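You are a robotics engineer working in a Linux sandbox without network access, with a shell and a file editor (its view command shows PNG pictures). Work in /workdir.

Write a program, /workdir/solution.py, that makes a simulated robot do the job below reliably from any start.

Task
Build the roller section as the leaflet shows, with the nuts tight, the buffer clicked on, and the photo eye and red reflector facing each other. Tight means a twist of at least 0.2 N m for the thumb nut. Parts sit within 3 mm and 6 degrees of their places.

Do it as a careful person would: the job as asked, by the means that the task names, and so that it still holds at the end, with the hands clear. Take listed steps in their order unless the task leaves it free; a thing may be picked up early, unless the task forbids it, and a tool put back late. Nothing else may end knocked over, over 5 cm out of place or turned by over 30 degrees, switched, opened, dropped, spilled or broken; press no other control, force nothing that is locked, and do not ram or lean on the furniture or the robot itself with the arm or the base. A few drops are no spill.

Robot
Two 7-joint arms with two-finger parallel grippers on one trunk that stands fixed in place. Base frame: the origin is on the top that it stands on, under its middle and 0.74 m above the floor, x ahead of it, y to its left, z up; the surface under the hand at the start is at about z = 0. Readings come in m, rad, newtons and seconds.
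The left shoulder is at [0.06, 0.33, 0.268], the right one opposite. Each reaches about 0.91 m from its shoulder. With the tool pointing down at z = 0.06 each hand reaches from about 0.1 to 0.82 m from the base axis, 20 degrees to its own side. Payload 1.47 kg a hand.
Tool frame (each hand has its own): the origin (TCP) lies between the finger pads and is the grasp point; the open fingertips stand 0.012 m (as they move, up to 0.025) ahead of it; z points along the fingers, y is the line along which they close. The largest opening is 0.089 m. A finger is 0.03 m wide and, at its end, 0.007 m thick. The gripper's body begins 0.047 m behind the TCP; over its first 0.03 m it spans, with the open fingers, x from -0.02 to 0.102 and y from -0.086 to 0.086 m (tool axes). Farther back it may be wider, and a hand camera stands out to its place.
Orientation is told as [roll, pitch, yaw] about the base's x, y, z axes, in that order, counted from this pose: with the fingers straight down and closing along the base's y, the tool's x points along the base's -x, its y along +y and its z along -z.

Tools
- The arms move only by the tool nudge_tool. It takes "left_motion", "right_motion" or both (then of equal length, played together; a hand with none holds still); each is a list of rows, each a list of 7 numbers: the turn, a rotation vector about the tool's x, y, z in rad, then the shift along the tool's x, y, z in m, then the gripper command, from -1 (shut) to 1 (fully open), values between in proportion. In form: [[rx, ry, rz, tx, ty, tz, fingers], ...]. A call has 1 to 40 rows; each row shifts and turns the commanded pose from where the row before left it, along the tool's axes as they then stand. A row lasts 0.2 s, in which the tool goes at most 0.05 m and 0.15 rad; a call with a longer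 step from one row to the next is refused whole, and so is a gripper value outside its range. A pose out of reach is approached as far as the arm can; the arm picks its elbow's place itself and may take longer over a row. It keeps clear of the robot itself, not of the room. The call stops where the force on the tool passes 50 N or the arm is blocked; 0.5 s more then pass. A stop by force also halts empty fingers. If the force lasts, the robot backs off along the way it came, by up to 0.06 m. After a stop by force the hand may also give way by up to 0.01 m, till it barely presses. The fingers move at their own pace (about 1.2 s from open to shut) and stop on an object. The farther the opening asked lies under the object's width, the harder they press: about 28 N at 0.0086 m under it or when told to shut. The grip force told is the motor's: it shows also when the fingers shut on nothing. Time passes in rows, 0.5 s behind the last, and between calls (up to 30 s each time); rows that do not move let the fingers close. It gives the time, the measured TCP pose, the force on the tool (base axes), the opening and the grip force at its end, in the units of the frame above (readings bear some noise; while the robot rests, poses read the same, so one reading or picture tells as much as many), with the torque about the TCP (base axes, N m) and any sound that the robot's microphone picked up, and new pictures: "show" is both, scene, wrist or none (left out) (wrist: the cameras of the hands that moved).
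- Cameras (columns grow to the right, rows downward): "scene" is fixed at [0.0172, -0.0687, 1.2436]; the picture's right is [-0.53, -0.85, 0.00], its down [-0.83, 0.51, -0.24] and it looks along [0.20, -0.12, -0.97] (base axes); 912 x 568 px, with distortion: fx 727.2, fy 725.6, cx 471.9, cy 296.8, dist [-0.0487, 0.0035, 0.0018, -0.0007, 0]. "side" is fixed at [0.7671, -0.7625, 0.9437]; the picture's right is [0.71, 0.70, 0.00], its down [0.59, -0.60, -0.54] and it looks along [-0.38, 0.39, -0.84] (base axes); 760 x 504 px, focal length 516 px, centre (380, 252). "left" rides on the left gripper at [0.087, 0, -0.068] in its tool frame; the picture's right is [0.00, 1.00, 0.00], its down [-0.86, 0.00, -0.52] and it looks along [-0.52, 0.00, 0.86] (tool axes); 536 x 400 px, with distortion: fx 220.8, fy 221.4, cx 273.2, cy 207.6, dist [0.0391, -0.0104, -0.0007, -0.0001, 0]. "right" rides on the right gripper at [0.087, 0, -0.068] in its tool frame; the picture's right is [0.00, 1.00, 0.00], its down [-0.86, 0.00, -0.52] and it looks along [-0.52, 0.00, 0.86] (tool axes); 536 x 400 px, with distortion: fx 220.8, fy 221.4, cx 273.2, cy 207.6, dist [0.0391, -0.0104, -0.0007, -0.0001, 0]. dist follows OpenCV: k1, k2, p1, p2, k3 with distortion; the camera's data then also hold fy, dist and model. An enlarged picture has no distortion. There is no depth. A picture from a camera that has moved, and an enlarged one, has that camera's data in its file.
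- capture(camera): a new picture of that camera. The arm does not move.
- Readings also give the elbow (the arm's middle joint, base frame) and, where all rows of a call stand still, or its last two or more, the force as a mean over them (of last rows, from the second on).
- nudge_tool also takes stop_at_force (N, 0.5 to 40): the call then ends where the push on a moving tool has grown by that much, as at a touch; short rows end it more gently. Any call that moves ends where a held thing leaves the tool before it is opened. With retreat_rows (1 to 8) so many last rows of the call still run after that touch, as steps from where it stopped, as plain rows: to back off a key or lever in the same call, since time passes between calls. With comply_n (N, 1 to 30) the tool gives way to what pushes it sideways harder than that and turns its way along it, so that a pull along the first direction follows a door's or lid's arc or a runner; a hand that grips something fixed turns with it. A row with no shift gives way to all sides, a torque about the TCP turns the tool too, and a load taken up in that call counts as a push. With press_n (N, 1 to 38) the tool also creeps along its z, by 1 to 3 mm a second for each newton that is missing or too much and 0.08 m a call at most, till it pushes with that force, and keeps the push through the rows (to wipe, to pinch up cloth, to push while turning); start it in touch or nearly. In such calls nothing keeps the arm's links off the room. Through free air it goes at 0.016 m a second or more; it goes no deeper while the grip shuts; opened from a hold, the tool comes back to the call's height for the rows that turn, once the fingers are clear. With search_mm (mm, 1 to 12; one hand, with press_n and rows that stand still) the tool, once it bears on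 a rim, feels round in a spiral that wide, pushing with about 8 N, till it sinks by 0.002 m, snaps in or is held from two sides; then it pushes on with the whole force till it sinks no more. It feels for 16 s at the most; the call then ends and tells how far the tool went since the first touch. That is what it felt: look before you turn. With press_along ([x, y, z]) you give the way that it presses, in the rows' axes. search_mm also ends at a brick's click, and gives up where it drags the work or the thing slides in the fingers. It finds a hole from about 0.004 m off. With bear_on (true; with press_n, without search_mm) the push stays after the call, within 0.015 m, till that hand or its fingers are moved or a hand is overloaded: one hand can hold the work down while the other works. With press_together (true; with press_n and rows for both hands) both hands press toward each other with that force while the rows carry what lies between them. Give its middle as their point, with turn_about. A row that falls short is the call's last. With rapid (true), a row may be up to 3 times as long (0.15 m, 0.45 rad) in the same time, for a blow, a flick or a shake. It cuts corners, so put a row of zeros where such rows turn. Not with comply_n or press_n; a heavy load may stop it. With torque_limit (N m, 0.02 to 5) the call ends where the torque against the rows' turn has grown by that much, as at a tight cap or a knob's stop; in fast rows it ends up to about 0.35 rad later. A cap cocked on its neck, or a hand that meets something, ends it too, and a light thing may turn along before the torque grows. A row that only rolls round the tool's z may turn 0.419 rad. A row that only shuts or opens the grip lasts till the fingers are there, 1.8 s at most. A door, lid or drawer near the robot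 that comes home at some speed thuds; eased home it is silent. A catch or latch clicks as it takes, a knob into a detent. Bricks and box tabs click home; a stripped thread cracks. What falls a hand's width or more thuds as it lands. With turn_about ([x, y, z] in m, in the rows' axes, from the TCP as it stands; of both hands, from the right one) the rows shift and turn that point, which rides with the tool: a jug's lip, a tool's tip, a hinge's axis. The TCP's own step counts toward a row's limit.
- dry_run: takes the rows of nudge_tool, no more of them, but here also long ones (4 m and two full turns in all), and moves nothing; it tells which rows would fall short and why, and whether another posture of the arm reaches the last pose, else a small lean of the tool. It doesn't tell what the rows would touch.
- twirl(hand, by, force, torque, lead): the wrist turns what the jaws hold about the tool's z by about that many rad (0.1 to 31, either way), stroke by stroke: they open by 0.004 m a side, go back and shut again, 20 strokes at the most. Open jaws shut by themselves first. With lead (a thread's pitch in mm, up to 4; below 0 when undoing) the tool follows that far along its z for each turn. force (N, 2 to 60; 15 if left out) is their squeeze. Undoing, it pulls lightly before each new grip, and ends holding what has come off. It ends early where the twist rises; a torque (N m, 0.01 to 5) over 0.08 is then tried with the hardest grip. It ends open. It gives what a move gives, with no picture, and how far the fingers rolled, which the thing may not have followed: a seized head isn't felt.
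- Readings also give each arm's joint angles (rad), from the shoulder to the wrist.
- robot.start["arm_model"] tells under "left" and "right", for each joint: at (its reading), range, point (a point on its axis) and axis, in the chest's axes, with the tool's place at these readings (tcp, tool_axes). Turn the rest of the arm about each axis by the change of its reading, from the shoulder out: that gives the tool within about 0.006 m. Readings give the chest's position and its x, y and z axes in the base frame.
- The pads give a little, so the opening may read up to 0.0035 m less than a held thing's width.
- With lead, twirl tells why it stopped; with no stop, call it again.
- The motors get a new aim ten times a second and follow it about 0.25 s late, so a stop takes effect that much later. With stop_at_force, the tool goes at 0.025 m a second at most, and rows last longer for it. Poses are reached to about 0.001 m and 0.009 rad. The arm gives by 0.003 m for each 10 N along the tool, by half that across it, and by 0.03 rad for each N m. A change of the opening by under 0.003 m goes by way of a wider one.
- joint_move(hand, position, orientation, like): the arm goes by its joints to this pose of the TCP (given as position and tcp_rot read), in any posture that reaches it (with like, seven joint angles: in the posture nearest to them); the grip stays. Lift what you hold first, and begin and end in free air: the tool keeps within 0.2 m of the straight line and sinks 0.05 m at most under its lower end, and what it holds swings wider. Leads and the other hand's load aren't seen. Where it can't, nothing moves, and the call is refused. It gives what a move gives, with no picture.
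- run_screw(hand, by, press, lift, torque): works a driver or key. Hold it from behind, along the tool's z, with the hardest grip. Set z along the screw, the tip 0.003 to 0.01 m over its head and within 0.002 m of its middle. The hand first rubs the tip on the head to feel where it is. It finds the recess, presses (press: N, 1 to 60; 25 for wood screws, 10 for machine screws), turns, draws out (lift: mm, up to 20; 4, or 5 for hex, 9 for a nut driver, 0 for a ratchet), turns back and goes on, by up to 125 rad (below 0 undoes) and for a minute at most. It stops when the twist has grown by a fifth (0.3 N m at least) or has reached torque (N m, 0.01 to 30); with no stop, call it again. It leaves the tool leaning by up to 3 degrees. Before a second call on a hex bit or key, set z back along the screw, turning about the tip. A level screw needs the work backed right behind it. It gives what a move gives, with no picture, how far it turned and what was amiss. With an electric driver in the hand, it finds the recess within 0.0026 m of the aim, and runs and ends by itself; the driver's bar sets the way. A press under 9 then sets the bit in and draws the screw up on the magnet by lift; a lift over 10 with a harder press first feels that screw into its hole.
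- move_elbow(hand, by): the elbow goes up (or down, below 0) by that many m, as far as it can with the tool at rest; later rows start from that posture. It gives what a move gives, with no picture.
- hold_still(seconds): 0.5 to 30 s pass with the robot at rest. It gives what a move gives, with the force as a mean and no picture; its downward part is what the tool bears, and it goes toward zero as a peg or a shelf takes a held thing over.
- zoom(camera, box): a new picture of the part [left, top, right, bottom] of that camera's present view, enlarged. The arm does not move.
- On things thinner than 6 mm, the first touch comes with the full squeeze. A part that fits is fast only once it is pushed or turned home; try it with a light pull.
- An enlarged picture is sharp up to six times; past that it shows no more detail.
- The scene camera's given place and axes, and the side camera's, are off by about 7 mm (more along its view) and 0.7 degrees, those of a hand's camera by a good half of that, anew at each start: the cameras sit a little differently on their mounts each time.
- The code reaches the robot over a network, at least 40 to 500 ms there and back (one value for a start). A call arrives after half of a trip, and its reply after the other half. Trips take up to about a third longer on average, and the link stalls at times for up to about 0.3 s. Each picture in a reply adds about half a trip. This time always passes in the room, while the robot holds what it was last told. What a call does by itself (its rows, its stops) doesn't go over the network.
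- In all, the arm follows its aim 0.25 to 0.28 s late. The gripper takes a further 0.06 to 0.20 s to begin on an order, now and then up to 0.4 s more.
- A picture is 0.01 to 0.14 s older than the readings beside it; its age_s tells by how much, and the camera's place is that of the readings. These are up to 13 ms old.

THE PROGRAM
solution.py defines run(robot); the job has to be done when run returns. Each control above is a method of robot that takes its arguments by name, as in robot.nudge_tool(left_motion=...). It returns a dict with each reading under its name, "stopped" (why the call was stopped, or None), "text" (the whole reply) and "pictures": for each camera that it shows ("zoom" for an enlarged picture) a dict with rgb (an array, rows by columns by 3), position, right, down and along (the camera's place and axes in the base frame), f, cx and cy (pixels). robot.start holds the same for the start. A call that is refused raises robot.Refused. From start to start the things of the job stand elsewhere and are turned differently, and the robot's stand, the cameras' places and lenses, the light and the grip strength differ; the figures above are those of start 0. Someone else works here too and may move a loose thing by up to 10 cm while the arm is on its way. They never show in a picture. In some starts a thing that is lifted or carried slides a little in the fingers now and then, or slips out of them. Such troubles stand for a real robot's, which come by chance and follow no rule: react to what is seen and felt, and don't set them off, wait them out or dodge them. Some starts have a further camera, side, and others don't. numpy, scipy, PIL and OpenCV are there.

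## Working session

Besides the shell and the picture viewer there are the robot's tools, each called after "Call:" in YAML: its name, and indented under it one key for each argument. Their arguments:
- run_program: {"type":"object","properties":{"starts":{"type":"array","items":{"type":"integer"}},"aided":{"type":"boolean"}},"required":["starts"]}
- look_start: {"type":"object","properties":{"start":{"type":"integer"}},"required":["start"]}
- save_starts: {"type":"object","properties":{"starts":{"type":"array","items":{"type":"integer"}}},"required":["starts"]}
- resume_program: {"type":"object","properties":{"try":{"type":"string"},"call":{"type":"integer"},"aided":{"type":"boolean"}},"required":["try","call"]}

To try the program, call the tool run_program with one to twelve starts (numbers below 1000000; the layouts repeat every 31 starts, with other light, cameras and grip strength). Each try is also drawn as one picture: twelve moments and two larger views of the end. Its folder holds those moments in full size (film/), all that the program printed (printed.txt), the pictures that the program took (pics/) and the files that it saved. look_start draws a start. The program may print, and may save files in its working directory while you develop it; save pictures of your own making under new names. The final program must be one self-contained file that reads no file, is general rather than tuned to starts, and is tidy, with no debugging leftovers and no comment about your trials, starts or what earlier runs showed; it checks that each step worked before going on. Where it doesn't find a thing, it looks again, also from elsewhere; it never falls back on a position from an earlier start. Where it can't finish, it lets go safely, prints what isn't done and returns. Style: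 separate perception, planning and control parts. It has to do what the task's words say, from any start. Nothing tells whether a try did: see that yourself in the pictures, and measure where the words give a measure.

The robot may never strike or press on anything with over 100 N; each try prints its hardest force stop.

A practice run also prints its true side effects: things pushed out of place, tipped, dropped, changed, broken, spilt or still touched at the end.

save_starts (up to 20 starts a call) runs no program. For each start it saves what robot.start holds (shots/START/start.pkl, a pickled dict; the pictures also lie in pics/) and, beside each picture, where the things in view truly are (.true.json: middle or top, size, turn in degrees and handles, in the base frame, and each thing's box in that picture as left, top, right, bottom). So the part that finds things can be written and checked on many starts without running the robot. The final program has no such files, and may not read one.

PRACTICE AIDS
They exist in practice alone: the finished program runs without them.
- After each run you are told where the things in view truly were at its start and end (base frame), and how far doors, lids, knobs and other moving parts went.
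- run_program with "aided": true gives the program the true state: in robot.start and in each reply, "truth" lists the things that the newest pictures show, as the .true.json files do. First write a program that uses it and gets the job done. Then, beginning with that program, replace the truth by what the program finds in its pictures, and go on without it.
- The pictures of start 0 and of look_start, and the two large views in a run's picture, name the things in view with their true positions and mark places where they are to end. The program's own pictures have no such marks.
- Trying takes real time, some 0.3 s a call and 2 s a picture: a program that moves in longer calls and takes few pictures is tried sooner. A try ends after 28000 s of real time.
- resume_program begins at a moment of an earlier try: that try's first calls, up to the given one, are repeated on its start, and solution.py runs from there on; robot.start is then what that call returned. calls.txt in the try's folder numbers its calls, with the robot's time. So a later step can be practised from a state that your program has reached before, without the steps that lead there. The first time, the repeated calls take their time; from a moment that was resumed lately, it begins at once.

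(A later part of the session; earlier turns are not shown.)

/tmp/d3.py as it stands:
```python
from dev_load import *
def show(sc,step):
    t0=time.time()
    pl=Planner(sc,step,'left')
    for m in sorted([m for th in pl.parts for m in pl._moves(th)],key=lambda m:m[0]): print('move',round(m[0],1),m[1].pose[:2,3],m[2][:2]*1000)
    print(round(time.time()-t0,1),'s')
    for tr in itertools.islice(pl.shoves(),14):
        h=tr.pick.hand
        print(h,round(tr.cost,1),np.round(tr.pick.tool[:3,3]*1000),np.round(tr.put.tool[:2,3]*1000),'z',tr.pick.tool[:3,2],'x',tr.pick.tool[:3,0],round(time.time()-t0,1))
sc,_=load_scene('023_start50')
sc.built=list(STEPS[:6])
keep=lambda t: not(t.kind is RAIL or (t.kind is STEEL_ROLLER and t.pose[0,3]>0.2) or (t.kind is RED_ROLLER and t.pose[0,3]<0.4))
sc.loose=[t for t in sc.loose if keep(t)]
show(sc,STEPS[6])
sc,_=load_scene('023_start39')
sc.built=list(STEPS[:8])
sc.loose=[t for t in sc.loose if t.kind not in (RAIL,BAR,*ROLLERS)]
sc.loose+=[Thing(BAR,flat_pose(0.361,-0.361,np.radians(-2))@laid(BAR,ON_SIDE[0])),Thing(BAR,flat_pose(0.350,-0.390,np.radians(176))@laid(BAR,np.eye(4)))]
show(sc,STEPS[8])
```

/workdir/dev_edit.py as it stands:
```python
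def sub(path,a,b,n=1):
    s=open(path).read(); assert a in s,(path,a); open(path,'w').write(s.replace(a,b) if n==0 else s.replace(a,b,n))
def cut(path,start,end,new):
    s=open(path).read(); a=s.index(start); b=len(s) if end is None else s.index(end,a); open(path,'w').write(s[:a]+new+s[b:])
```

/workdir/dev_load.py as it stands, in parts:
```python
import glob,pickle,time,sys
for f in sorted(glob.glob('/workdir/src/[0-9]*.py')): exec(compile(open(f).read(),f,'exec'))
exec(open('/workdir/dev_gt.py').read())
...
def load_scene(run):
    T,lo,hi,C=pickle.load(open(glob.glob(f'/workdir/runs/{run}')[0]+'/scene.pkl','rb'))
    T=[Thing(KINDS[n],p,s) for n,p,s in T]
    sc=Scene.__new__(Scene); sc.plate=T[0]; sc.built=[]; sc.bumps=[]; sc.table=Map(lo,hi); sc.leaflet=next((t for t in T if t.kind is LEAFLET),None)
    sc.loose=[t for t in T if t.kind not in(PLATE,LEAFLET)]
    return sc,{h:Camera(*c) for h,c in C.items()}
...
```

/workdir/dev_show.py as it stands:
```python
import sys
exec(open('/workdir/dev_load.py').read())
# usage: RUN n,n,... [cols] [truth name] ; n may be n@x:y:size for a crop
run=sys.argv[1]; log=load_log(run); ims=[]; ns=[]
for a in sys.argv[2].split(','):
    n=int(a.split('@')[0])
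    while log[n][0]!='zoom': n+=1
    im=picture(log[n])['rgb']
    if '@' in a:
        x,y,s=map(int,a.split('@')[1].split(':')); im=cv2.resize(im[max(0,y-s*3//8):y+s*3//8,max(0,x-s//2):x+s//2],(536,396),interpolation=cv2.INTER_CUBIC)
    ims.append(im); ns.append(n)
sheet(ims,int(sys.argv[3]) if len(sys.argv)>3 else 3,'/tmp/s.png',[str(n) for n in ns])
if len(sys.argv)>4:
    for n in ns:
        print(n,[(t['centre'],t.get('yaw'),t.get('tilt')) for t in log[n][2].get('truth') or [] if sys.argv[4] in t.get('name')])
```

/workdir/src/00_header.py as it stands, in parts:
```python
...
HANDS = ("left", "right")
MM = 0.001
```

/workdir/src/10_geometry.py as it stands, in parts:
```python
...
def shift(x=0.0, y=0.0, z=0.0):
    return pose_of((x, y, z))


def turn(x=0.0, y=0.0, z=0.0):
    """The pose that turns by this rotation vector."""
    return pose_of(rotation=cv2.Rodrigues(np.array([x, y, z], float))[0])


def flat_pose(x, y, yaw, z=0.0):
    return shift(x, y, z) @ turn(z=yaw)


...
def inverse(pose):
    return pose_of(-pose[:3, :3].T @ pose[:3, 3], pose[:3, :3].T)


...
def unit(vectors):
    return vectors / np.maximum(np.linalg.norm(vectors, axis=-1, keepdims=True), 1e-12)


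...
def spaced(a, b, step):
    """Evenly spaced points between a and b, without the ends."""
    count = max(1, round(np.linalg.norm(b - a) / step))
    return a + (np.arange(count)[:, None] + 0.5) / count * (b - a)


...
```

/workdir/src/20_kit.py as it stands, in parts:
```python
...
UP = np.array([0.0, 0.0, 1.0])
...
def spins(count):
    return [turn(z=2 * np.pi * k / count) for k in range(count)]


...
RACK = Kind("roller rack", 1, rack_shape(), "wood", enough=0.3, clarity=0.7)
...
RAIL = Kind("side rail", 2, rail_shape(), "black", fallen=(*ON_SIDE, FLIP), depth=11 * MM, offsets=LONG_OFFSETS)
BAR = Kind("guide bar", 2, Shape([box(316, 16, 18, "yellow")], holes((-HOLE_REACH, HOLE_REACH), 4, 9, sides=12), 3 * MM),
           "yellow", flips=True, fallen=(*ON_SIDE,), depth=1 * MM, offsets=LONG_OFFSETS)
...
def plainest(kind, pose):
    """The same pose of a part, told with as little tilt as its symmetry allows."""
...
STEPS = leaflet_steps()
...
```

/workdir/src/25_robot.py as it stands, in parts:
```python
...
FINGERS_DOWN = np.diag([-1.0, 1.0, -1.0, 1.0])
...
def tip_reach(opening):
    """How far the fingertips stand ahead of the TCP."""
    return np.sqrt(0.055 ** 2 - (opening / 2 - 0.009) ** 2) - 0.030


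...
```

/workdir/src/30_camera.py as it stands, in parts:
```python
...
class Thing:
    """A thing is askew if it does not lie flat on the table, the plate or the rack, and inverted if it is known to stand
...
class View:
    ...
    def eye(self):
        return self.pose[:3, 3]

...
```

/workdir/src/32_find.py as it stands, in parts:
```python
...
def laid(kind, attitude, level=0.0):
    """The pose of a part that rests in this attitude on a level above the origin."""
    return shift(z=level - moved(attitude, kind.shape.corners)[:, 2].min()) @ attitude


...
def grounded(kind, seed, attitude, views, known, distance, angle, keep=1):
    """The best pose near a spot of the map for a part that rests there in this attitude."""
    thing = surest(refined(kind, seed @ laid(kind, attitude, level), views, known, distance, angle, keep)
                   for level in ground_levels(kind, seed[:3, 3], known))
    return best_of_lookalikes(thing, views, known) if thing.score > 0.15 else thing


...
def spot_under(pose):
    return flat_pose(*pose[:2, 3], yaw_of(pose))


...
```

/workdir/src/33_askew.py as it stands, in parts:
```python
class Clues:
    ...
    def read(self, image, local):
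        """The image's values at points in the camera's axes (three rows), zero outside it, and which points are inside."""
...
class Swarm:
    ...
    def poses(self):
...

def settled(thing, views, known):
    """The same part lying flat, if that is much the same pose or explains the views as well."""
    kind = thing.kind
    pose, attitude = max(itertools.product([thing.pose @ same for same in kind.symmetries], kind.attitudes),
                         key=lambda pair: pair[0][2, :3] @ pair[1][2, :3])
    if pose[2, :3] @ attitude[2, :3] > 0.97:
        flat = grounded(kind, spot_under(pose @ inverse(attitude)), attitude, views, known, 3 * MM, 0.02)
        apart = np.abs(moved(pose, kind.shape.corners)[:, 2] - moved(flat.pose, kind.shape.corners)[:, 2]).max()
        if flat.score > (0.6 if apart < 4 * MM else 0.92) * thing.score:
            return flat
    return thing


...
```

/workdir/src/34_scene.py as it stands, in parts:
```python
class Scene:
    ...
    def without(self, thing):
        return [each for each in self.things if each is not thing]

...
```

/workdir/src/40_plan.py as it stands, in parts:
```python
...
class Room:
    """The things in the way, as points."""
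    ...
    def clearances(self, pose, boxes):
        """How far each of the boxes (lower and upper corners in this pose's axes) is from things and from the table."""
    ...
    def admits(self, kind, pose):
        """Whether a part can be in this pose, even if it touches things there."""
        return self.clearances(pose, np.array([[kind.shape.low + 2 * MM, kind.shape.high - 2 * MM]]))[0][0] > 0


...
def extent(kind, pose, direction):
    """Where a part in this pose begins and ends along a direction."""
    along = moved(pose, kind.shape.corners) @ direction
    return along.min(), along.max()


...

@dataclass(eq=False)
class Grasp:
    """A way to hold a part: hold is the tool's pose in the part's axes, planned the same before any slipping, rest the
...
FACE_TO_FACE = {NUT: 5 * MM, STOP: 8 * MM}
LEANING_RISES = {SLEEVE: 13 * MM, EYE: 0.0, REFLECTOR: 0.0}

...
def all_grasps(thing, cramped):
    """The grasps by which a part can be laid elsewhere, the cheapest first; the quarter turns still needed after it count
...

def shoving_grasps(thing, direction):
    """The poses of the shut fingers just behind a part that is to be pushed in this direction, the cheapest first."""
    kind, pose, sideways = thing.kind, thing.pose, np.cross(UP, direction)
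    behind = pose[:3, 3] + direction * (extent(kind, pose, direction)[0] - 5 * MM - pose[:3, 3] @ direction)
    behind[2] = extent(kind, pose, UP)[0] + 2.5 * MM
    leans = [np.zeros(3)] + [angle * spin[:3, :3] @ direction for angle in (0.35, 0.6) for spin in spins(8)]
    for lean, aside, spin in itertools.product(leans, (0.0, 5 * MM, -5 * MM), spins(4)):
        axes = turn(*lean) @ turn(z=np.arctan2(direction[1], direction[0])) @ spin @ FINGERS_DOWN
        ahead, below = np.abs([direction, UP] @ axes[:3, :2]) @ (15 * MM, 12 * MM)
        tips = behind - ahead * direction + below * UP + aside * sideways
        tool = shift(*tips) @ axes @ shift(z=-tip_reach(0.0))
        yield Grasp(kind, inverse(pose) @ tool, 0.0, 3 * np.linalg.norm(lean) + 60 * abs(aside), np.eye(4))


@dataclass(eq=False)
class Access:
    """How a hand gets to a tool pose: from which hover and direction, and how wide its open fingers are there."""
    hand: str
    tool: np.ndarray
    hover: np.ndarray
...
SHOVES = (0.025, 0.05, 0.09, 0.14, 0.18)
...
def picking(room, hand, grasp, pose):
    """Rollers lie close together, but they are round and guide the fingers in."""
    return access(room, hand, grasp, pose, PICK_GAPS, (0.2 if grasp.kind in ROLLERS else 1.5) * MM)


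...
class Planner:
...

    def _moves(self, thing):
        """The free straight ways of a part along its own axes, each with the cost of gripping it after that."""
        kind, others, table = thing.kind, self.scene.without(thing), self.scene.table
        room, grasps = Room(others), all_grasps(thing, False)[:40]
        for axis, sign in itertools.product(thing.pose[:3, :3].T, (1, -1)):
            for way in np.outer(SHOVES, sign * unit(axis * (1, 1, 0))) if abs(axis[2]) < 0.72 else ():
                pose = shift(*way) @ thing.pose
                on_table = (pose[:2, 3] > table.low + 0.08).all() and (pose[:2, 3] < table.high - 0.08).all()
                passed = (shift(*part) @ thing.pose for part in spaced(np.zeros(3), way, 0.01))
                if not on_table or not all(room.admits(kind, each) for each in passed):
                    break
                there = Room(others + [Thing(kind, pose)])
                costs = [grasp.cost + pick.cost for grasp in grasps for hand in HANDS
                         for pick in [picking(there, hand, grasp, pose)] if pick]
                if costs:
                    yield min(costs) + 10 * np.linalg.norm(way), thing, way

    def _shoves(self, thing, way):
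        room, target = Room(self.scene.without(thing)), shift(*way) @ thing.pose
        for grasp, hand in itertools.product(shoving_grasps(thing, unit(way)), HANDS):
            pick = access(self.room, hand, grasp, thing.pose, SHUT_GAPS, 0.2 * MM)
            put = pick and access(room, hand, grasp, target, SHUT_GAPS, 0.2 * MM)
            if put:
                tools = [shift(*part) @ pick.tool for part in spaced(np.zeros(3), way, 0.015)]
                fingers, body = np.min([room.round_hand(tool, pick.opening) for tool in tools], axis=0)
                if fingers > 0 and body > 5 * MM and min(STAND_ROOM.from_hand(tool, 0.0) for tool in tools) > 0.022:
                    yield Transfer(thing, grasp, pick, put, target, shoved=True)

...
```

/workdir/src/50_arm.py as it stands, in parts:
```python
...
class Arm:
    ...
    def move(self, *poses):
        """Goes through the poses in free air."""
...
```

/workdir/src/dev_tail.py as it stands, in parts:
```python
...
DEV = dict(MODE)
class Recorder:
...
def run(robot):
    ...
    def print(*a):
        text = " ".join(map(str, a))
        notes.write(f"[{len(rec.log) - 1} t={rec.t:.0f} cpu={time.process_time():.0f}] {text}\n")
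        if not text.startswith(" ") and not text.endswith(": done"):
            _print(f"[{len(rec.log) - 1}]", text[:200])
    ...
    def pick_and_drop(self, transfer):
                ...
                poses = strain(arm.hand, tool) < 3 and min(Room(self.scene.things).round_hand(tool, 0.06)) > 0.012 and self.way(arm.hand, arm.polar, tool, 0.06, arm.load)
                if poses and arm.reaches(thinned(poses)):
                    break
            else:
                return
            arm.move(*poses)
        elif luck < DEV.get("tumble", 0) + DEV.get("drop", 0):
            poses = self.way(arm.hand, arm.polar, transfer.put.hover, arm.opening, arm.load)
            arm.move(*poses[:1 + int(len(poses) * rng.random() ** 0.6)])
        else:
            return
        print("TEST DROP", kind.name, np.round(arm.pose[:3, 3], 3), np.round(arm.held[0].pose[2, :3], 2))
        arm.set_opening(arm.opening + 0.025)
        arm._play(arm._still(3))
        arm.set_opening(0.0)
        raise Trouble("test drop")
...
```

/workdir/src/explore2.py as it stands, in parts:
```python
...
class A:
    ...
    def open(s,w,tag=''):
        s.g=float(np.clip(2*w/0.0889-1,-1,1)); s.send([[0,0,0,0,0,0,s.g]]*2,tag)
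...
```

```bash
cd /workdir; tail -12 runs/024_start39/notes.txt | cut -c1-250; grep -A12 "shove" runs/024_start50/notes.txt | cut -c1-200;  ./tr 024_start50 170 196 | cut -c1-230; ./py dev_show.py 024_start39 73,75,77,79,81,83 3 rail
```

```text
[60 t=154 cpu=10]   verify 0.88 [-0.6  0.8  1. ] -0.1
[60 t=154 cpu=10] side rail 1: done
[65 t=162 cpu=10]   near side rail 0.85 [np.float64(0.79)] [0.  0.3]
[69 t=171 cpu=10]  picked side rail right final cost 2.5 lean 0 at [ 0.378 -0.305  0.018] width 10.9
[70 t=172 cpu=10] side rail 2: the side rail has slipped out of the fingers
[85 t=208 cpu=17]   found side rail [(0.78, True, [379.0, -362.0, 20.0], [-0.02, 0.88, -0.47]), (0.8, True, [379.0, -362.0, 20.0], [0.02, -0.88, -0.47])]
[85 t=208 cpu=20] side rail 2: no way was found to bring the side rail to its place
[97 t=242 cpu=28]   found side rail [(0.77, True, [378.0, -362.0, 21.0], [0.01, -0.88, -0.47]), (0.79, True, [379.0, -362.0, 19.0], [0.02, -0.88, -0.47])]
[97 t=242 cpu=32] side rail 2: no way was found to bring the side rail to its place
[109 t=276 cpu=39]   found side rail [(0.59, True, [378.0, -362.0, 21.0], [-0.01, 0.94, -0.33]), (0.8, True, [378.0, -362.0, 20.0], [-0.02, 0.88, -0.47])]
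[109 t=276 cpu=43] Giving up: no hand can get at the side rail. Not done: side rail 2, steel roller in slot 1, steel roller in slot 2, steel roller in slot 3, red roller in slot 4, steel roller in slot 5, red roller in slot 6, guide bar 1, guide bar 
[110 t=288 cpu=43] end; done 1 t 288 cpu 43 MB 340
[188 t=327 cpu=22]  shove left [164. 342.  16.] to [179. 432.  16.] z [-0.56  0.09 -0.83] x [ 0.81 -0.14 -0.56]
[188 t=327 cpu=22] the steel roller can't be gripped where it lies, so it is pushed along
[205 t=359 cpu=24]   found steel roller [(0.73, False, [180.0, 423.0, 16.0], [-0.0, 0.0, 1.0]), (0.86, False, [180.0, 423.0, 16.0], [-0.0, 0.0, 1.0])]
[210 t=367 cpu=25]   near steel roller 1.07 [np.float64(1.0)] [-0.3  0.2]
[215 t=376 cpu=25]  picked steel roller left detour cost 7.3 lean 35 at [0.18  0.423 0.016] width 31.6
[232 t=413 cpu=27]   found steel roller [(0.66, False, [581.0, 522.0, 16.0], [-0.0, 0.0, 1.0]), (0.75, False, [580.0, 522.0, 16.0], [0.0, 0.0, 1.0])]
[237 t=418 cpu=28]   near steel roller 0.86 [np.float64(1.0)] [0.2 0.3]
[241 t=426 cpu=28]  picked steel roller left final cost 2.9 lean 0 at [0.581 0.521 0.016] width 30.9
[243 t=431 cpu=28]   in hand steel roller 1.17 -0.1 -1.0 -0.2
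[244 t=431 cpu=29]   plate 0.62 [-0.3  0.5]
[248 t=438 cpu=29]   seat steel roller 0.1 0.1 aside 0.7 [ 0.6 -0.2] 
[251 t=441 cpu=29]   verify 1.01 [ 0.1 -0.2  1. ] 0.0
[251 t=441 cpu=29] steel roller in slot 5: done
170 dry_r l 17r d[-446.6 -522.6 58.7] g37  left hand would fall short: row 7, 8, 9, 10 (row 7: the arm would meet the robot's body; short by 0.
171 dry_r l 21r d[369.7 -490.7 21.5] g37  left hand would fall short: row 7, 8, 9, 10 (row 7: the arm would meet the robot's body; short by 0.
172 dry_r l 12r d[-398.4 -53.7 63.0] g37  left hand would fall short: row 9, 10, 11, 12 (row 9: the arm would meet the robot's body; short by 
173 dry_r l 12r d[-394.1 -55.6 62.1] g37  left hand would fall short: row 9, 10, 11 (row 9: the arm would meet the robot's body; short by 0.08
174 dry_r l 11r d[84.2 -295.0 59.5] g37  left hand would fall short: row 8, 9, 10, 11 (row 8: the arm would meet the robot's body; short by 0
175 dry_r l 12r d[-402.8 -51.7 63.9] g37  left hand would fall short: row 9, 10, 11, 12 (row 9: the arm would meet the robot's body; short by 
176 dry_r l 11r d[87.5 -292.5 58.6] g37  left hand would fall short: row 8, 9, 10 (row 8: the arm would meet the robot's body; short by 0.075
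177 dry_r l 11r d[80.9 -297.4 60.3] g37  left hand would fall short: row 8, 9, 10, 11 (row 8: the arm would meet the robot's body; short by 0
178 nudge l 28r d[368.8 -1011.2 -192.6] g37  -> t316 [102.3 827.9 358.0] [0.002 0.000 -1.651] F[-0.1 0.9 -0.7] T[0.00 -0.01 0.02] o36.7
179 dry_r r 19r d[19.5 -1352.1 528.3] g37  right hand would fall short: row 16, 17, 18, 19 (row 16: the arm would meet the robot's body; short 
180 nudge r 4r d[1.9 3.0 -2.1] g37  -> t319 [103.6 -828.2 360.2] [-0.003 -0.004 1.662] F[-1.3 -0.7 -0.5] T[0.00 0.00 0.04] o36.6
181 dry_r l 15r d[-549.6 228.6 294.2] g37  left hand would fall short: row 12, 13, 14 (row 12: the arm would meet the robot's body; short by 0.
182 dry_r l 15r d[-497.2 541.2 296.5] g37  left hand would fall short: row 13, 14 (row 13: the arm would meet the robot's body; short by 0.012 
183 dry_r l 16r d[-143.4 796.4 292.2] g37  left hand would fall short: row 13, 14, 15 (row 13: the arm would meet the robot's body; short by 0.
184 dry_r l 15r d[-395.4 468.3 316.5] g37  every row is in reach
185 nudge l 24r d[-350.2 593.7 319.9] g2  -> t325 [222.2 238.3 171.0] [0.000 -0.602 2.981] F[0.1 1.1 0.1] T[0.00 0.00 -0.02] o1.7
186 zoom l 
187 nudge l 5r d[-0.3 -0.8 97.2] g2  -> t327 [168.9 248.1 90.8] [0.000 -0.602 2.981] F[0.1 0.1 -1.0] T[0.02 0.01 -0.02] o1.7
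188 zoom l 
    # near steel roller 0.9 [np.float64(1.0)] [-0.2  0.2]
    # shove left [164. 342.  16.] to [179. 432.  16.] z [-0.56  0.09 -0.83] x [ 0.81 -0.14 -0.56]
    # the steel roller can't be gripped where it lies, so it is pushed along
189 nudge l 4r d[14.8 0.2 23.6] g2 stop_at_force=6 -> t329 [165.8 248.0 63.7] [0.000 -0.602 2.981] F[0.0 -0.7 -0.5] T[0.01 -0.02 0.02] o1.7
190 nudge l 5r d[20.1 -0.4 25.9] g2 stop_at_force=6 -> t331 [167.3 247.8 31.7] [0.000 -0.602 2.981] F[0.0 0.1 -0.3] T[-0.02 0.01 0.01] o1.7
191 nudge l 10r d[1.2 -90.4 0.0] g2 stop_at_force=12 -> t335 [183.7 336.5 29.5] [0.000 -0.602 2.981] F[0.0 0.0 0.6] T[0.00 0.00 -0.02] o1.7
192 nudge l 3r d[-0.0 5.0 0.0] g2  -> t336 [182.8 332.0 29.3] [0.000 -0.600 2.981] F[-0.6 -1.0 0.5] T[0.05 0.01 0.02] o1.7
193 nudge l 8r d[-34.5 -5.3 -147.0] g2  -> t339 [238.2 327.9 170.5] [0.000 -0.600 2.981] F[0.0 0.7 -0.3] T[-0.04 -0.04 -0.02] o1.7
194 nudge l 10r d[-112.6 -130.0 -196.1] g2  -> t341 [262.9 505.7 359.5] [-0.002 0.002 2.246] F[-1.2 -0.3 0.0] T[0.01 0.00 -0.02] o1.7
195 zoom l 
196 nudge l 14r d[3.5 1.1 -0.5] g2  -> t345 [266.7 503.7 360.1] [0.000 -0.002 -2.442] F[-0.6 0.1 -0.3] T[0.00 0.00 0.01] o1.7
73 [([0.507, -0.019, 0.028], 91.0, 0), ([0.379, -0.362, 0.019], -2.0, 118)]
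75 [([0.507, -0.019, 0.028], 91.0, 0), ([0.379, -0.362, 0.019], -2.0, 118)]
77 [([0.507, -0.019, 0.028], 91.0, 0), ([0.379, -0.362, 0.019], -2.0, 118)]
81 [([0.507, -0.019, 0.028], 91.0, 0), ([0.379, -0.362, 0.019], -2.0, 118)]
81 [([0.507, -0.019, 0.028], 91.0, 0), ([0.379, -0.362, 0.019], -2.0, 118)]
83 [([0.507, -0.019, 0.028], 91.0, 0), ([0.379, -0.362, 0.019], -2.0, 118)]
```

View /tmp/s.png

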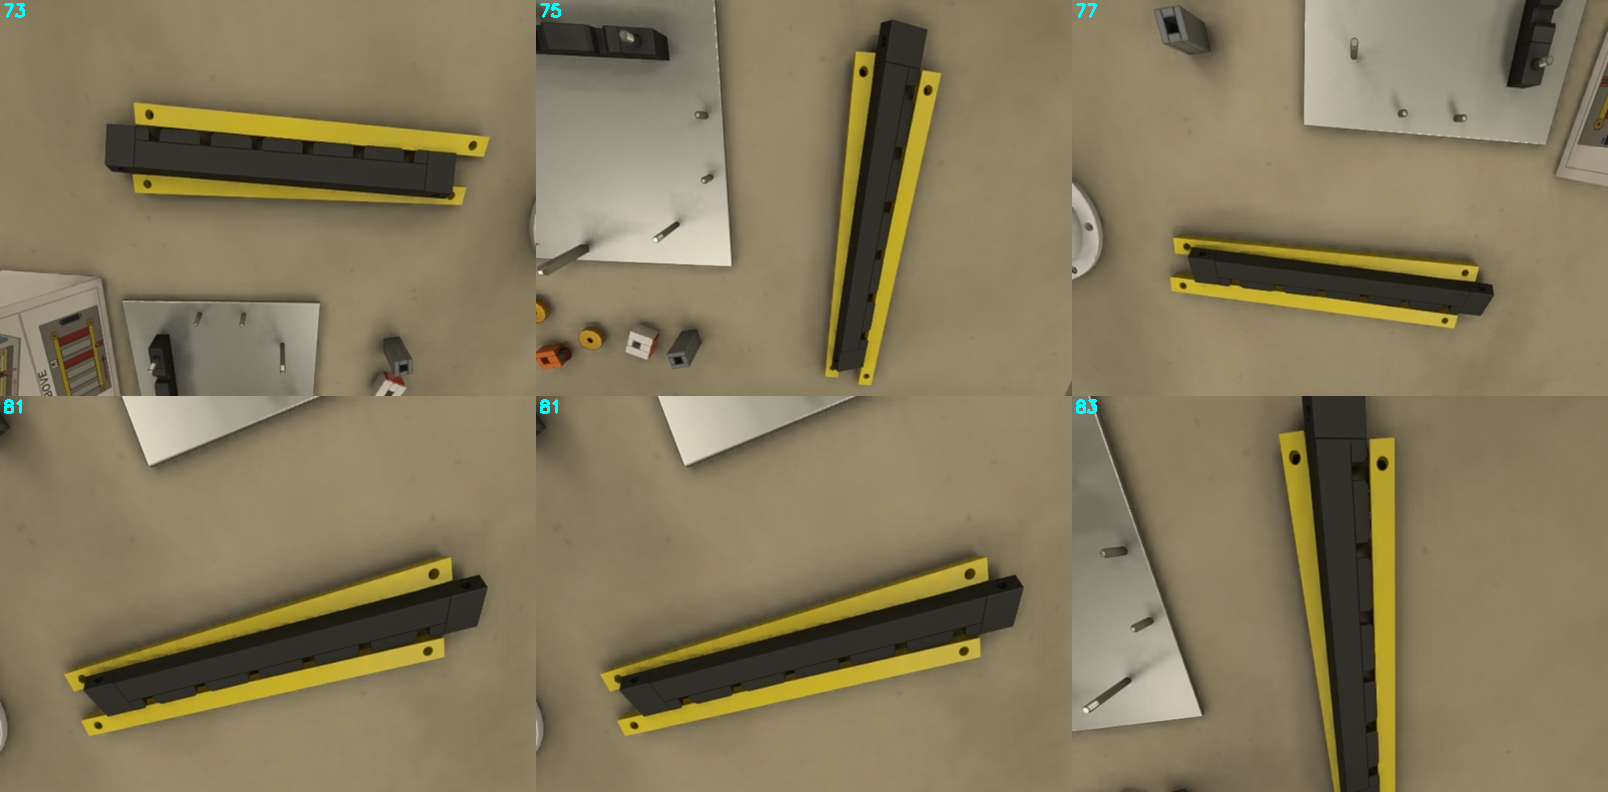

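```bash
cd /workdir; cat > /tmp/e8.py <<'E'
exec(open('/workdir/dev_edit.py').read())
P='/workdir/src/'
L=P+'40_plan.py'
cut(L,'def shoving_grasps(','@dataclass(eq=False)\nclass Access','''def shoving_grasps(thing, direction):
    """The poses of the shut fingers just behind a part that is to be pushed in this direction, the cheapest first.
    They may lean, and stay above low neighbours."""
    kind, pose, sideways = thing.kind, thing.pose, np.cross(UP, direction)
    behind = pose[:3, 3] + direction * (extent(kind, pose, direction)[0] - 5 * MM - pose[:3, 3] @ direction)
    behind[2], top = extent(kind, pose, UP)
    leans = [np.zeros(3)] + [angle * spin[:3, :3] @ direction for angle in (0.35, 0.6) for spin in spins(8)]
    grasps = []
    for lean, aside, rise, spin in itertools.product(leans, (0.0, 5 * MM, -5 * MM), SHOVING_RISES, spins(4)):
        axes = turn(*lean) @ turn(z=np.arctan2(direction[1], direction[0])) @ spin @ FINGERS_DOWN
        ahead, below = np.abs([direction, UP] @ axes[:3, :2]) @ (15 * MM, 12 * MM)
        tips = behind - ahead * direction + (below + rise) * UP + aside * sideways
        if tips[2] < top - 4 * MM:
            hold = inverse(pose) @ shift(*tips) @ axes @ shift(z=-tip_reach(0.0))
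            grasps.append(Grasp(kind, hold, 0.0, 3 * np.linalg.norm(lean) + 60 * abs(aside) + 40 * rise, np.eye(4)))
    return sorted(grasps, key=lambda grasp: grasp.cost)


''')
sub(L,'''LEANING_RISES = {''','''SHOVING_RISES = (2.5 * MM, 12 * MM, 21 * MM)
LEANING_RISES = {''')
cut(L,'    def _moves(self, thing):','    def _shoves(self, thing, way):','''    def _moves(self, thing):
        """The straight ways of a part along its own axes, each with the cost of gripping it after that. It may brush
        against other loose parts, but against nothing else."""
        kind, others, table = thing.kind, self.scene.without(thing), self.scene.table
        fixed = Room([each for each in others if each not in self.scene.loose or each.kind is RACK])
        room, grasps = Room(others), all_grasps(thing, False)[:40]
        for axis, sign in itertools.product(thing.pose[:3, :3].T, (1, -1)):
            for way in np.outer(SHOVES, sign * unit(axis * (1, 1, 0))) if abs(axis[2]) < 0.72 else ():
                pose = shift(*way) @ thing.pose
                passed = [shift(*part) @ thing.pose for part in spaced(np.zeros(3), way, 0.01)]
                on_table = (pose[:2, 3] > table.low + 0.08).all() and (pose[:2, 3] < table.high - 0.08).all()
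                if not on_table or not all(fixed.admits(kind, each) for each in passed):
                    break
                there, brushing = Room(others + [Thing(kind, pose)]), not all(room.admits(kind, each) for each in passed)
                costs = [grasp.cost + pick.cost for grasp in grasps for hand in HANDS
                         for pick in [picking(there, hand, grasp, pose)] if pick]
                if costs:
                    yield min(costs) + 10 * np.linalg.norm(way) + 4 * brushing, thing, way

''')
E
python3 /tmp/e8.py
cat >> /tmp/d3.py <<'E'
print('--- wedged rail')
sc.built=list(STEPS[:1])
sc,_=load_scene('024_start39'); sc.built=list(STEPS[:1])
sc.loose=[t for t in sc.loose if t.kind not in (RAIL,BAR)]
sc.loose+=[Thing(BAR,flat_pose(0.360,-0.339,0,0.009)),Thing(BAR,flat_pose(0.351,-0.388,np.radians(177),0.009)),Thing(RAIL,flat_pose(0.379,-0.362,np.radians(-2),0.0195)@turn(x=np.radians(118)),askew=True)]
print(sc.loose[-1].pose[2,:3]); show(sc,STEPS[1])
sc.loose[-1].pose=flat_pose(0.379,-0.362,np.radians(-2),0.0195)@turn(x=np.radians(-118)); show(sc,STEPS[1])
E
./py /tmp/d3.py
```

```text
move 2.5 [0.16 0.34] [ 22.75 138.14]
move 2.5 [0.16 0.34] [ 29.25 177.61]
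move 6.5 [0.16 0.34] [ -29.25 -177.61]
move 8.3 [0.16 0.34] [ -22.75 -138.14]
1.9 s
left 3.0 [162. 246.  48.] [185. 384.] z [-0.56  0.09 -0.83] x [-0.16 -0.99 -0.  ] 6.7
left 3.3 [162. 246.  39.] [185. 384.] z [-0.56  0.09 -0.83] x [-0.16 -0.99 -0.  ] 6.7
left 3.6 [157. 247.  39.] [180. 385.] z [-0.56  0.09 -0.83] x [-0.16 -0.99 -0.  ] 6.7
left 3.7 [162. 246.  39.] [185. 384.] z [-0.56  0.09 -0.83] x [ 0.16  0.99 -0.  ] 6.7
left 3.7 [167. 245.  39.] [190. 384.] z [-0.56  0.09 -0.83] x [-0.16 -0.99 -0.  ] 6.7
left 3.7 [157. 247.  39.] [180. 385.] z [-0.56  0.09 -0.83] x [ 0.16  0.99 -0.  ] 6.7
right 8.3 [161. 237.  33.] [191. 414.] z [-0.33  0.46 -0.83] x [0.23 0.89 0.4 ] 9.1
right 8.4 [161. 237.  43.] [191. 414.] z [-0.33  0.46 -0.83] x [0.23 0.89 0.4 ] 9.1
right 8.9 [152. 241.  43.] [181. 418.] z [-0.33  0.46 -0.83] x [ 0.91 -0.06 -0.4 ] 9.1
right 9.1 [182. 424.  43.] [153. 246.] z [-0.33  0.46 -0.83] x [ 0.91 -0.06 -0.4 ] 10.4
right 9.5 [182. 424.  43.] [159. 286.] z [-0.33  0.46 -0.83] x [ 0.91 -0.06 -0.4 ] 11.7
move 0.3 [ 0.35 -0.39] [ -1.74 -24.94]
move 0.5 [ 0.35 -0.39] [ -3.49 -49.88]
move 0.9 [ 0.35 -0.39] [ -6.28 -89.78]
move 1.5 [ 0.35 -0.39] [  -9.77 -139.66]
move 3.0 [ 0.35 -0.39] [179.56 -12.56]
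move 3.3 [ 0.35 -0.39] [89.78 -6.28]
move 3.5 [ 0.35 -0.39] [139.66  -9.77]
move 4.9 [ 0.35 -0.39] [ 6.28 89.78]
move 5.0 [ 0.35 -0.39] [ 1.74 24.94]
move 5.2 [ 0.35 -0.39] [49.88 -3.49]
move 7.3 [ 0.36 -0.36] [ 0.87 24.98]
move 7.5 [ 0.36 -0.36] [ 1.74 49.97]
move 7.7 [ 0.35 -0.39] [  9.77 139.66]
move 7.9 [ 0.36 -0.36] [ 3.14 89.95]
move 8.8 [ 0.36 -0.36] [179.89  -6.28]
move 10.2 [ 0.36 -0.36] [89.95 -3.14]
move 10.4 [ 0.36 -0.36] [139.91  -4.89]
move 11.4 [ 0.36 -0.36] [ -0.87 -24.98]
move 11.9 [ 0.36 -0.36] [ -3.14 -89.95]
move 12.0 [ 0.36 -0.36] [49.97 -1.74]
move 12.4 [ 0.36 -0.36] [  -4.89 -139.91]
move 12.9 [ 0.36 -0.36] [  -6.28 -179.89]
8.4 s
right 2.2 [ 184. -388.   33.] [ 364. -401.] z [-0.37  0.43 -0.83] x [-0.15 -0.9  -0.4 ] 20.5
right 2.3 [ 184. -388.   33.] [ 364. -401.] z [-0.37  0.43 -0.83] x [0.15 0.9  0.4 ] 20.5
right 2.5 [ 184. -393.   33.] [ 363. -406.] z [-0.37  0.43 -0.83] x [-0.15 -0.9  -0.4 ] 20.5
right 2.6 [ 184. -393.   33.] [ 363. -406.] z [-0.37  0.43 -0.83] x [0.15 0.9  0.4 ] 20.5
right 2.6 [ 181. -393.   33.] [ 361. -405.] z [-0.37  0.43 -0.83] x [ 0.92  0.02 -0.4 ] 20.5
right 2.8 [ 171. -396.   29.] [ 351. -409.] z [ 0.04  0.56 -0.83] x [ 1.   -0.07 -0.  ] 20.5
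right 2.2 [ 184. -388.   33.] [ 274. -394.] z [-0.37  0.43 -0.83] x [-0.15 -0.9  -0.4 ] 21.3
right 2.3 [ 184. -388.   33.] [ 274. -394.] z [-0.37  0.43 -0.83] x [0.15 0.9  0.4 ] 21.3
right 2.4 [ 184. -393.   33.] [ 274. -399.] z [-0.37  0.43 -0.83] x [-0.15 -0.9  -0.4 ] 21.3
right 2.6 [ 184. -393.   33.] [ 274. -399.] z [-0.37  0.43 -0.83] x [0.15 0.9  0.4 ] 21.3
right 2.6 [ 181. -393.   33.] [ 271. -399.] z [-0.37  0.43 -0.83] x [ 0.92  0.02 -0.4 ] 21.3
right 2.8 [ 171. -396.   29.] [ 261. -403.] z [ 0.04  0.56 -0.83] x [ 1.   -0.07 -0.  ] 21.3
right 2.2 [ 184. -388.   33.] [ 324. -398.] z [-0.37  0.43 -0.83] x [-0.15 -0.9  -0.4 ] 22.3
right 2.3 [ 184. -388.   33.] [ 324. -398.] z [-0.37  0.43 -0.83] x [0.15 0.9  0.4 ] 22.3
--- wedged rail
[ 0.    0.88 -0.47]
4.4 s
7.3 s
```

```bash
cd /workdir; cat > /tmp/e9.py <<'E'
exec(open('/workdir/dev_edit.py').read())
P='/workdir/src/'
L=P+'40_plan.py'
cut(L,'    def _moves(self, thing):','    def _shoves(self, thing, way):','''    def _moves(self, thing):
        """The free straight ways of a part along its own axes, each with the cost of gripping it after that, by when
        one that is askew will lie flat."""
        kind, others, table, flat = thing.kind, self.scene.without(thing), self.scene.table, thing.pose
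        if thing.askew:
            spot, attitude, _ = nearest_rest(thing)
            flat = spot @ laid(kind, attitude, extent(kind, thing.pose, UP)[0])
        room, grasps = Room(others), all_grasps(Thing(kind, plainest(kind, flat)), False)[:40]
        for axis, sign in itertools.product(thing.pose[:3, :3].T, (1, -1)):
            for way in np.outer(SHOVES, sign * unit(axis * (1, 1, 0))) if abs(axis[2]) < 0.72 else ():
                pose = shift(*way) @ plainest(kind, flat)
                passed = (shift(*part) @ thing.pose for part in spaced(np.zeros(3), way, 0.01))
                on_table = (pose[:2, 3] > table.low + 0.08).all() and (pose[:2, 3] < table.high - 0.08).all()
                if not on_table or not all(room.admits(kind, each) for each in passed):
                    break
                there = Room(others + [Thing(kind, pose)])
                costs = [grasp.cost + pick.cost for grasp in grasps for hand in HANDS
                         for pick in [picking(there, hand, grasp, pose)] if pick]
                if costs:
                    yield min(costs) + 10 * np.linalg.norm(way), thing, way

''')
sub(L,'''        """Whether a part can be in this pose, even if it touches things there."""
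        return self.clearances(pose, np.array([[kind.shape.low + 2 * MM, kind.shape.high - 2 * MM]]))[0][0] > 0
''','''        """Whether a part can get into this pose, even if it brushes against things there."""
        return self.clearances(pose, np.array([[kind.shape.low + 5 * MM, kind.shape.high - 5 * MM]]))[0][0] > 0
''')
A=P+'33_askew.py'
cut(A,'def settled(thing','        apart = ','''def nearest_rest(thing):
    """The spot and the attitude in which a part would lie flat with the least turn, and its present pose told likewise."""
    pose, attitude = max(itertools.product([thing.pose @ same for same in thing.kind.symmetries], thing.kind.attitudes),
                         key=lambda pair: pair[0][2, :3] @ pair[1][2, :3])
    return spot_under(pose @ inverse(attitude)), attitude, pose


def settled(thing, views, known):
    """The same part lying flat, if that is much the same pose or explains the views as well."""
    kind, (spot, attitude, pose) = thing.kind, nearest_rest(thing)
    if pose[2, :3] @ attitude[2, :3] > 0.97:
        flat = grounded(kind, spot, attitude, views, known, 3 * MM, 0.02)
''')
sub(P+'dev_tail.py','''            arm.move(*poses[:1 + int(len(poses) * rng.random() ** 0.6)])
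''','''            arm.move(*poses[:1 + int(len(poses) * rng.random() ** 0.6 * DEV.get("along", 1))])
''')
E
python3 /tmp/e9.py; ./py /tmp/d3.py | grep -A60 wedged
```

```text
--- wedged rail
[ 0.    0.88 -0.47]
move 8.8 [ 0.38 -0.36] [179.89  -6.28]
move 9.6 [ 0.38 -0.36] [139.91  -4.89]
2.1 s
right 2.2 [ 207. -362.   45.] [ 387. -368.] z [-0.23  0.25 -0.94] x [ 0.97 -0.   -0.24] 5.7
right 2.3 [ 211. -366.   47.] [ 391. -372.] z [-0.39  0.41 -0.83] x [ 0.92  0.06 -0.4 ] 5.7
right 2.3 [ 210. -356.   53.] [ 390. -362.] z [-0.34  0.01 -0.94] x [ 0.94 -0.03 -0.34] 5.7
right 2.4 [ 210. -362.   45.] [ 390. -368.] z [-0.23  0.25 -0.94] x [-0.06 -0.97 -0.24] 5.7
right 2.5 [ 210. -362.   45.] [ 390. -368.] z [-0.23  0.25 -0.94] x [0.06 0.97 0.24] 5.7
right 2.5 [ 207. -357.   45.] [ 387. -363.] z [-0.23  0.25 -0.94] x [ 0.97 -0.   -0.24] 5.7
right 2.2 [ 207. -362.   45.] [ 347. -367.] z [-0.23  0.25 -0.94] x [ 0.97 -0.   -0.24] 7.2
right 2.3 [ 211. -366.   47.] [ 351. -371.] z [-0.39  0.41 -0.83] x [ 0.92  0.06 -0.4 ] 7.2
right 2.3 [ 210. -356.   53.] [ 350. -361.] z [-0.34  0.01 -0.94] x [ 0.94 -0.03 -0.34] 7.2
right 2.4 [ 210. -362.   45.] [ 350. -367.] z [-0.23  0.25 -0.94] x [-0.06 -0.97 -0.24] 7.2
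right 2.5 [ 210. -362.   45.] [ 350. -367.] z [-0.23  0.25 -0.94] x [0.06 0.97 0.24] 7.2
right 2.5 [ 207. -357.   45.] [ 347. -362.] z [-0.23  0.25 -0.94] x [ 0.97 -0.   -0.24] 7.2
0.0 s
```

```bash
cd /workdir && ls && wc -l src/*.py && cat mk && cat src/dev_tail.py
```

```text
backup
dev_edit.py
dev_fallen.py
dev_fit0.py
dev_gt.py
dev_load.py
dev_names.py
dev_plan.py
dev_plate.py
dev_show.py
dev_trace.py
dev_truth.py
dev_tt.py
dev_util.py
dev_watch.sh
mk
pics
py
runs
shots
solution.py
src
start0
tr
    19 src/00_header.py
   185 src/10_geometry.py
   197 src/20_kit.py
    53 src/25_robot.py
   264 src/30_camera.py
   389 src/32_find.py
   186 src/33_askew.py
   136 src/34_scene.py
   559 src/40_plan.py
   209 src/50_arm.py
   634 src/60_build.py
   164 src/dev_tail.py
    68 src/explore2.py
    36 src/explore_base.py
  3099 total
#!/bin/sh
# ./mk            final build (diagnostic prints stripped);  ./mk "dict(...)"  development build
cd /workdir
python3 - "$1" <<'P'
import ast, glob, re, sys
text = "\n\n\n".join(open(f).read().strip("\n") for f in sorted(glob.glob("src/[0-9]*.py"))) + "\n"
if sys.argv[1]:
    text += open("src/dev_tail.py").read().replace("dict(MODE)", sys.argv[1])
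else:
    text = re.sub(r'(?m)^ *print\("  .*\n', "", text)
ast.parse(text)
open("solution.py", "w").write(text)
print(text.count("\n"), "lines")
P


# ---- development recorder
import os, pickle, resource, time, traceback
DEV = dict(MODE)


class Recorder:
    def __init__(self, robot):
        self._robot, self.start, self.Refused = robot, robot.start, robot.Refused
        self.log = [("start", {}, self._slim(robot.start))]
        self.t = 0.0

    @staticmethod
    def _slim(reply):
        return {k: ({c: {a: b for a, b in p.items() if a != "rgb"} for c, p in v.items()} if k == "pictures" else v) for k, v in reply.items()}

    def __getattr__(self, name):
        def call(**kw):
            if len(self.log) == DEV.get("cap", 1100):
                self.log.append(("cap", {}, {}))
                raise Impossible("call cap")
            reply = getattr(self._robot, name)(**kw)
            self.log.append((name, kw, self._slim(reply)))
            self.t = reply.get("t", self.t)
            if len(self.log) % 25 == 0:
                self.save()
            return reply
        return call

    def save(self):
        pickle.dump(self.log, open("log.pkl", "wb"))


_run, _print = run, print


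def run(robot):
    global print, STEPS
    cv2.setNumThreads(1)
    rec = Recorder(robot)
    notes = open("notes.txt", "w", buffering=1)

    def print(*a):
        text = " ".join(map(str, a))
        notes.write(f"[{len(rec.log) - 1} t={rec.t:.0f} cpu={time.process_time():.0f}] {text}\n")
        if not text.startswith(" ") and not text.endswith(": done"):
            _print(f"[{len(rec.log) - 1}]", text[:200])
    rng = np.random.default_rng(int(abs(sum(robot.start["left_joint angles"]) + sum(robot.start["right_joint angles"])) * 1e4) + DEV.get("seed", 0))
    print(" env", {k: v for k, v in os.environ.items() if "THREAD" in k})
    if "groups" in DEV:
        DEV["steps"] = DEV["groups"][rng.integers(len(DEV["groups"]))]
        print("steps", DEV["steps"])
    if "steps" in DEV:
        STEPS = [STEPS[i] for i in DEV["steps"]]
    if DEV.get("quick"):
        Builder.tighten = lambda self, step: None
    pick, tried = Builder.pick, []

    def pick_and_drop(self, transfer):
        pick(self, transfer)
        arm, kind, step = self.arm, transfer.thing.kind, STEPS[len(self.done)]
        print(" picked", kind.name, arm.hand, "final" if transfer.final else "handover" if transfer.taking else "detour", "cost", round(transfer.cost, 1),
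              "lean", round(np.degrees(np.arccos(min(1, -transfer.pick.tool[2, 2])))), "at", np.round(transfer.thing.pose[:3, 3], 3), "width", round(arm.opening / MM, 1))
        if tried.count(step) >= DEV.get("repeat", {}).get(kind.name, 1) or not transfer.final or not (DEV.get("tumble") or DEV.get("drop")):
            return
        tried.append(step)
        luck = rng.random()
        if kind.name not in DEV.get("kinds", [kind.name]):
            return
        if luck < DEV.get("tumble", 0) and kind not in (*LONG_PARTS, *ROLLERS):
            put, target = self.choose_spot(step)
            for _ in range(60):
                angle = np.radians(rng.uniform(70, 120)) * rng.choice([-1, 1])
                lean = turn(y=angle)
                tool = put.hover @ lean
                tool[2, 3] = rng.uniform(0.09, 0.17)
                poses = strain(arm.hand, tool) < 3 and min(Room(self.scene.things).round_hand(tool, 0.06)) > 0.012 and self.way(arm.hand, arm.polar, tool, 0.06, arm.load)
                if poses and arm.reaches(thinned(poses)):
                    break
            else:
                return
            arm.move(*poses)
        elif luck < DEV.get("tumble", 0) + DEV.get("drop", 0):
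            poses = self.way(arm.hand, arm.polar, transfer.put.hover, arm.opening, arm.load)
            arm.move(*poses[:1 + int(len(poses) * rng.random() ** 0.6 * DEV.get("along", 1))])
        else:
            return
        print("TEST DROP", kind.name, np.round(arm.pose[:3, 3], 3), np.round(arm.held[0].pose[2, :3], 2))
        arm.set_opening(arm.opening + 0.025)
        arm._play(arm._still(3))
        arm.set_opening(0.0)
        raise Trouble("test drop")
    Builder.pick = pick_and_drop
    advance, flipped = Builder.advance, []

    def flip_first(self, step):
        if step.kind is NUT and not flipped and DEV.get("flipnut"):
            flipped.append(1)
            options, room = [], Room(self.scene.things)
            for thing, hand, spin in itertools.product(self.scene.loose_of(NUT), HANDS, spins(2)):
                lean = turn(x=-OUTWARD[hand] * np.pi / 2)
                for grasp in plain_grasps(thing, 5 * MM):
                    way = picking(room, hand, grasp, thing.pose)
                    put = in_the_air(hand, shift(0.4, 0, 0.24) @ lean @ spin @ FINGERS_DOWN, 0.046)
                    target = put.tool @ inverse(grasp.hold)
                    taking = min(((g, in_the_air(other(hand), target @ g.hold, 0.04)) for g in giving_grasps(Thing(NUT, lean @ pose_of(rotation=target[:3, :3])))), key=lambda e: e[1].cost)
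                    if way:
                        options.append(Transfer(thing, grasp, way, put, target, False, taking))
            self.transfer = transfer = min(options, key=lambda t: t.cost)
            self.use(transfer.pick.hand)
            self.close_in(transfer)
            self.pick(transfer)
            self.hand_over(transfer)
            self.set_down(*self.choose_spot(step))
            print("TEST FLIP done")
        if step.kind is STOP and 2 not in flipped and DEV.get("flipstop"):
            flipped.append(2)
            self.scene.loose_of(STOP)[0].inverted = True
        advance(self, step)
    Builder.advance = flip_first
    transfers, shoved, shove = Planner.transfers, [], Builder.shove

    def maybe_none(self):
        if self.step not in shoved:
            shoved.append(self.step)
            if rng.random() < DEV.get("shove", 0):
                return iter(())
        return transfers(self)

    def noted_shove(self, transfer):
        print(" shove", transfer.pick.hand, np.round(transfer.thing.pose[:3, 3] / MM), "to", np.round(transfer.target[:3, 3] / MM), "z", np.round(transfer.pick.tool[:3, 2], 2), "x", np.round(transfer.pick.tool[:3, 0], 2))
        shove(self, transfer)
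    Planner.transfers, Builder.shove = maybe_none, noted_shove
    init = Builder.__init__

    def keep(self, r):
        init(self, r); rec.builder = self
    Builder.__init__ = keep
    bearings = Builder.get_bearings

    def noted(self):
        bearings(self)
        pickle.dump(([(t.kind.name, t.pose, t.score) for t in self.scene.things], self.scene.table.low, self.scene.table.high,
                     {h: (a.camera.mount, a.camera.skew, a.camera.table_colour) for h, a in self.arms.items()}), open("scene.pkl", "wb"))
        print("stock lacking:", [k.name for k in (*PARTS, RACK) if self.scene.lacking(k) > 0], "weak:", [(t.kind.name, round(t.score, 2)) for t in self.scene.things if t.score < 0.5])
    Builder.get_bearings = noted
    build = Builder.build

    def traced(self):
        try:
            build(self)
        except (Impossible, Trouble):
            raise
        except Exception:
            print("CRASH", traceback.format_exc()[-190:]); notes.write(traceback.format_exc())
            raise
    Builder.build = traced
    try:
        _run(rec)
    except Exception:
        _print(traceback.format_exc()[-900:])
    print("end; done", len(rec.builder.done), "t", round(rec.t), "cpu", round(time.process_time()), "MB", resource.getrusage(0).ru_maxrss // 1024)
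    rec.save()
```

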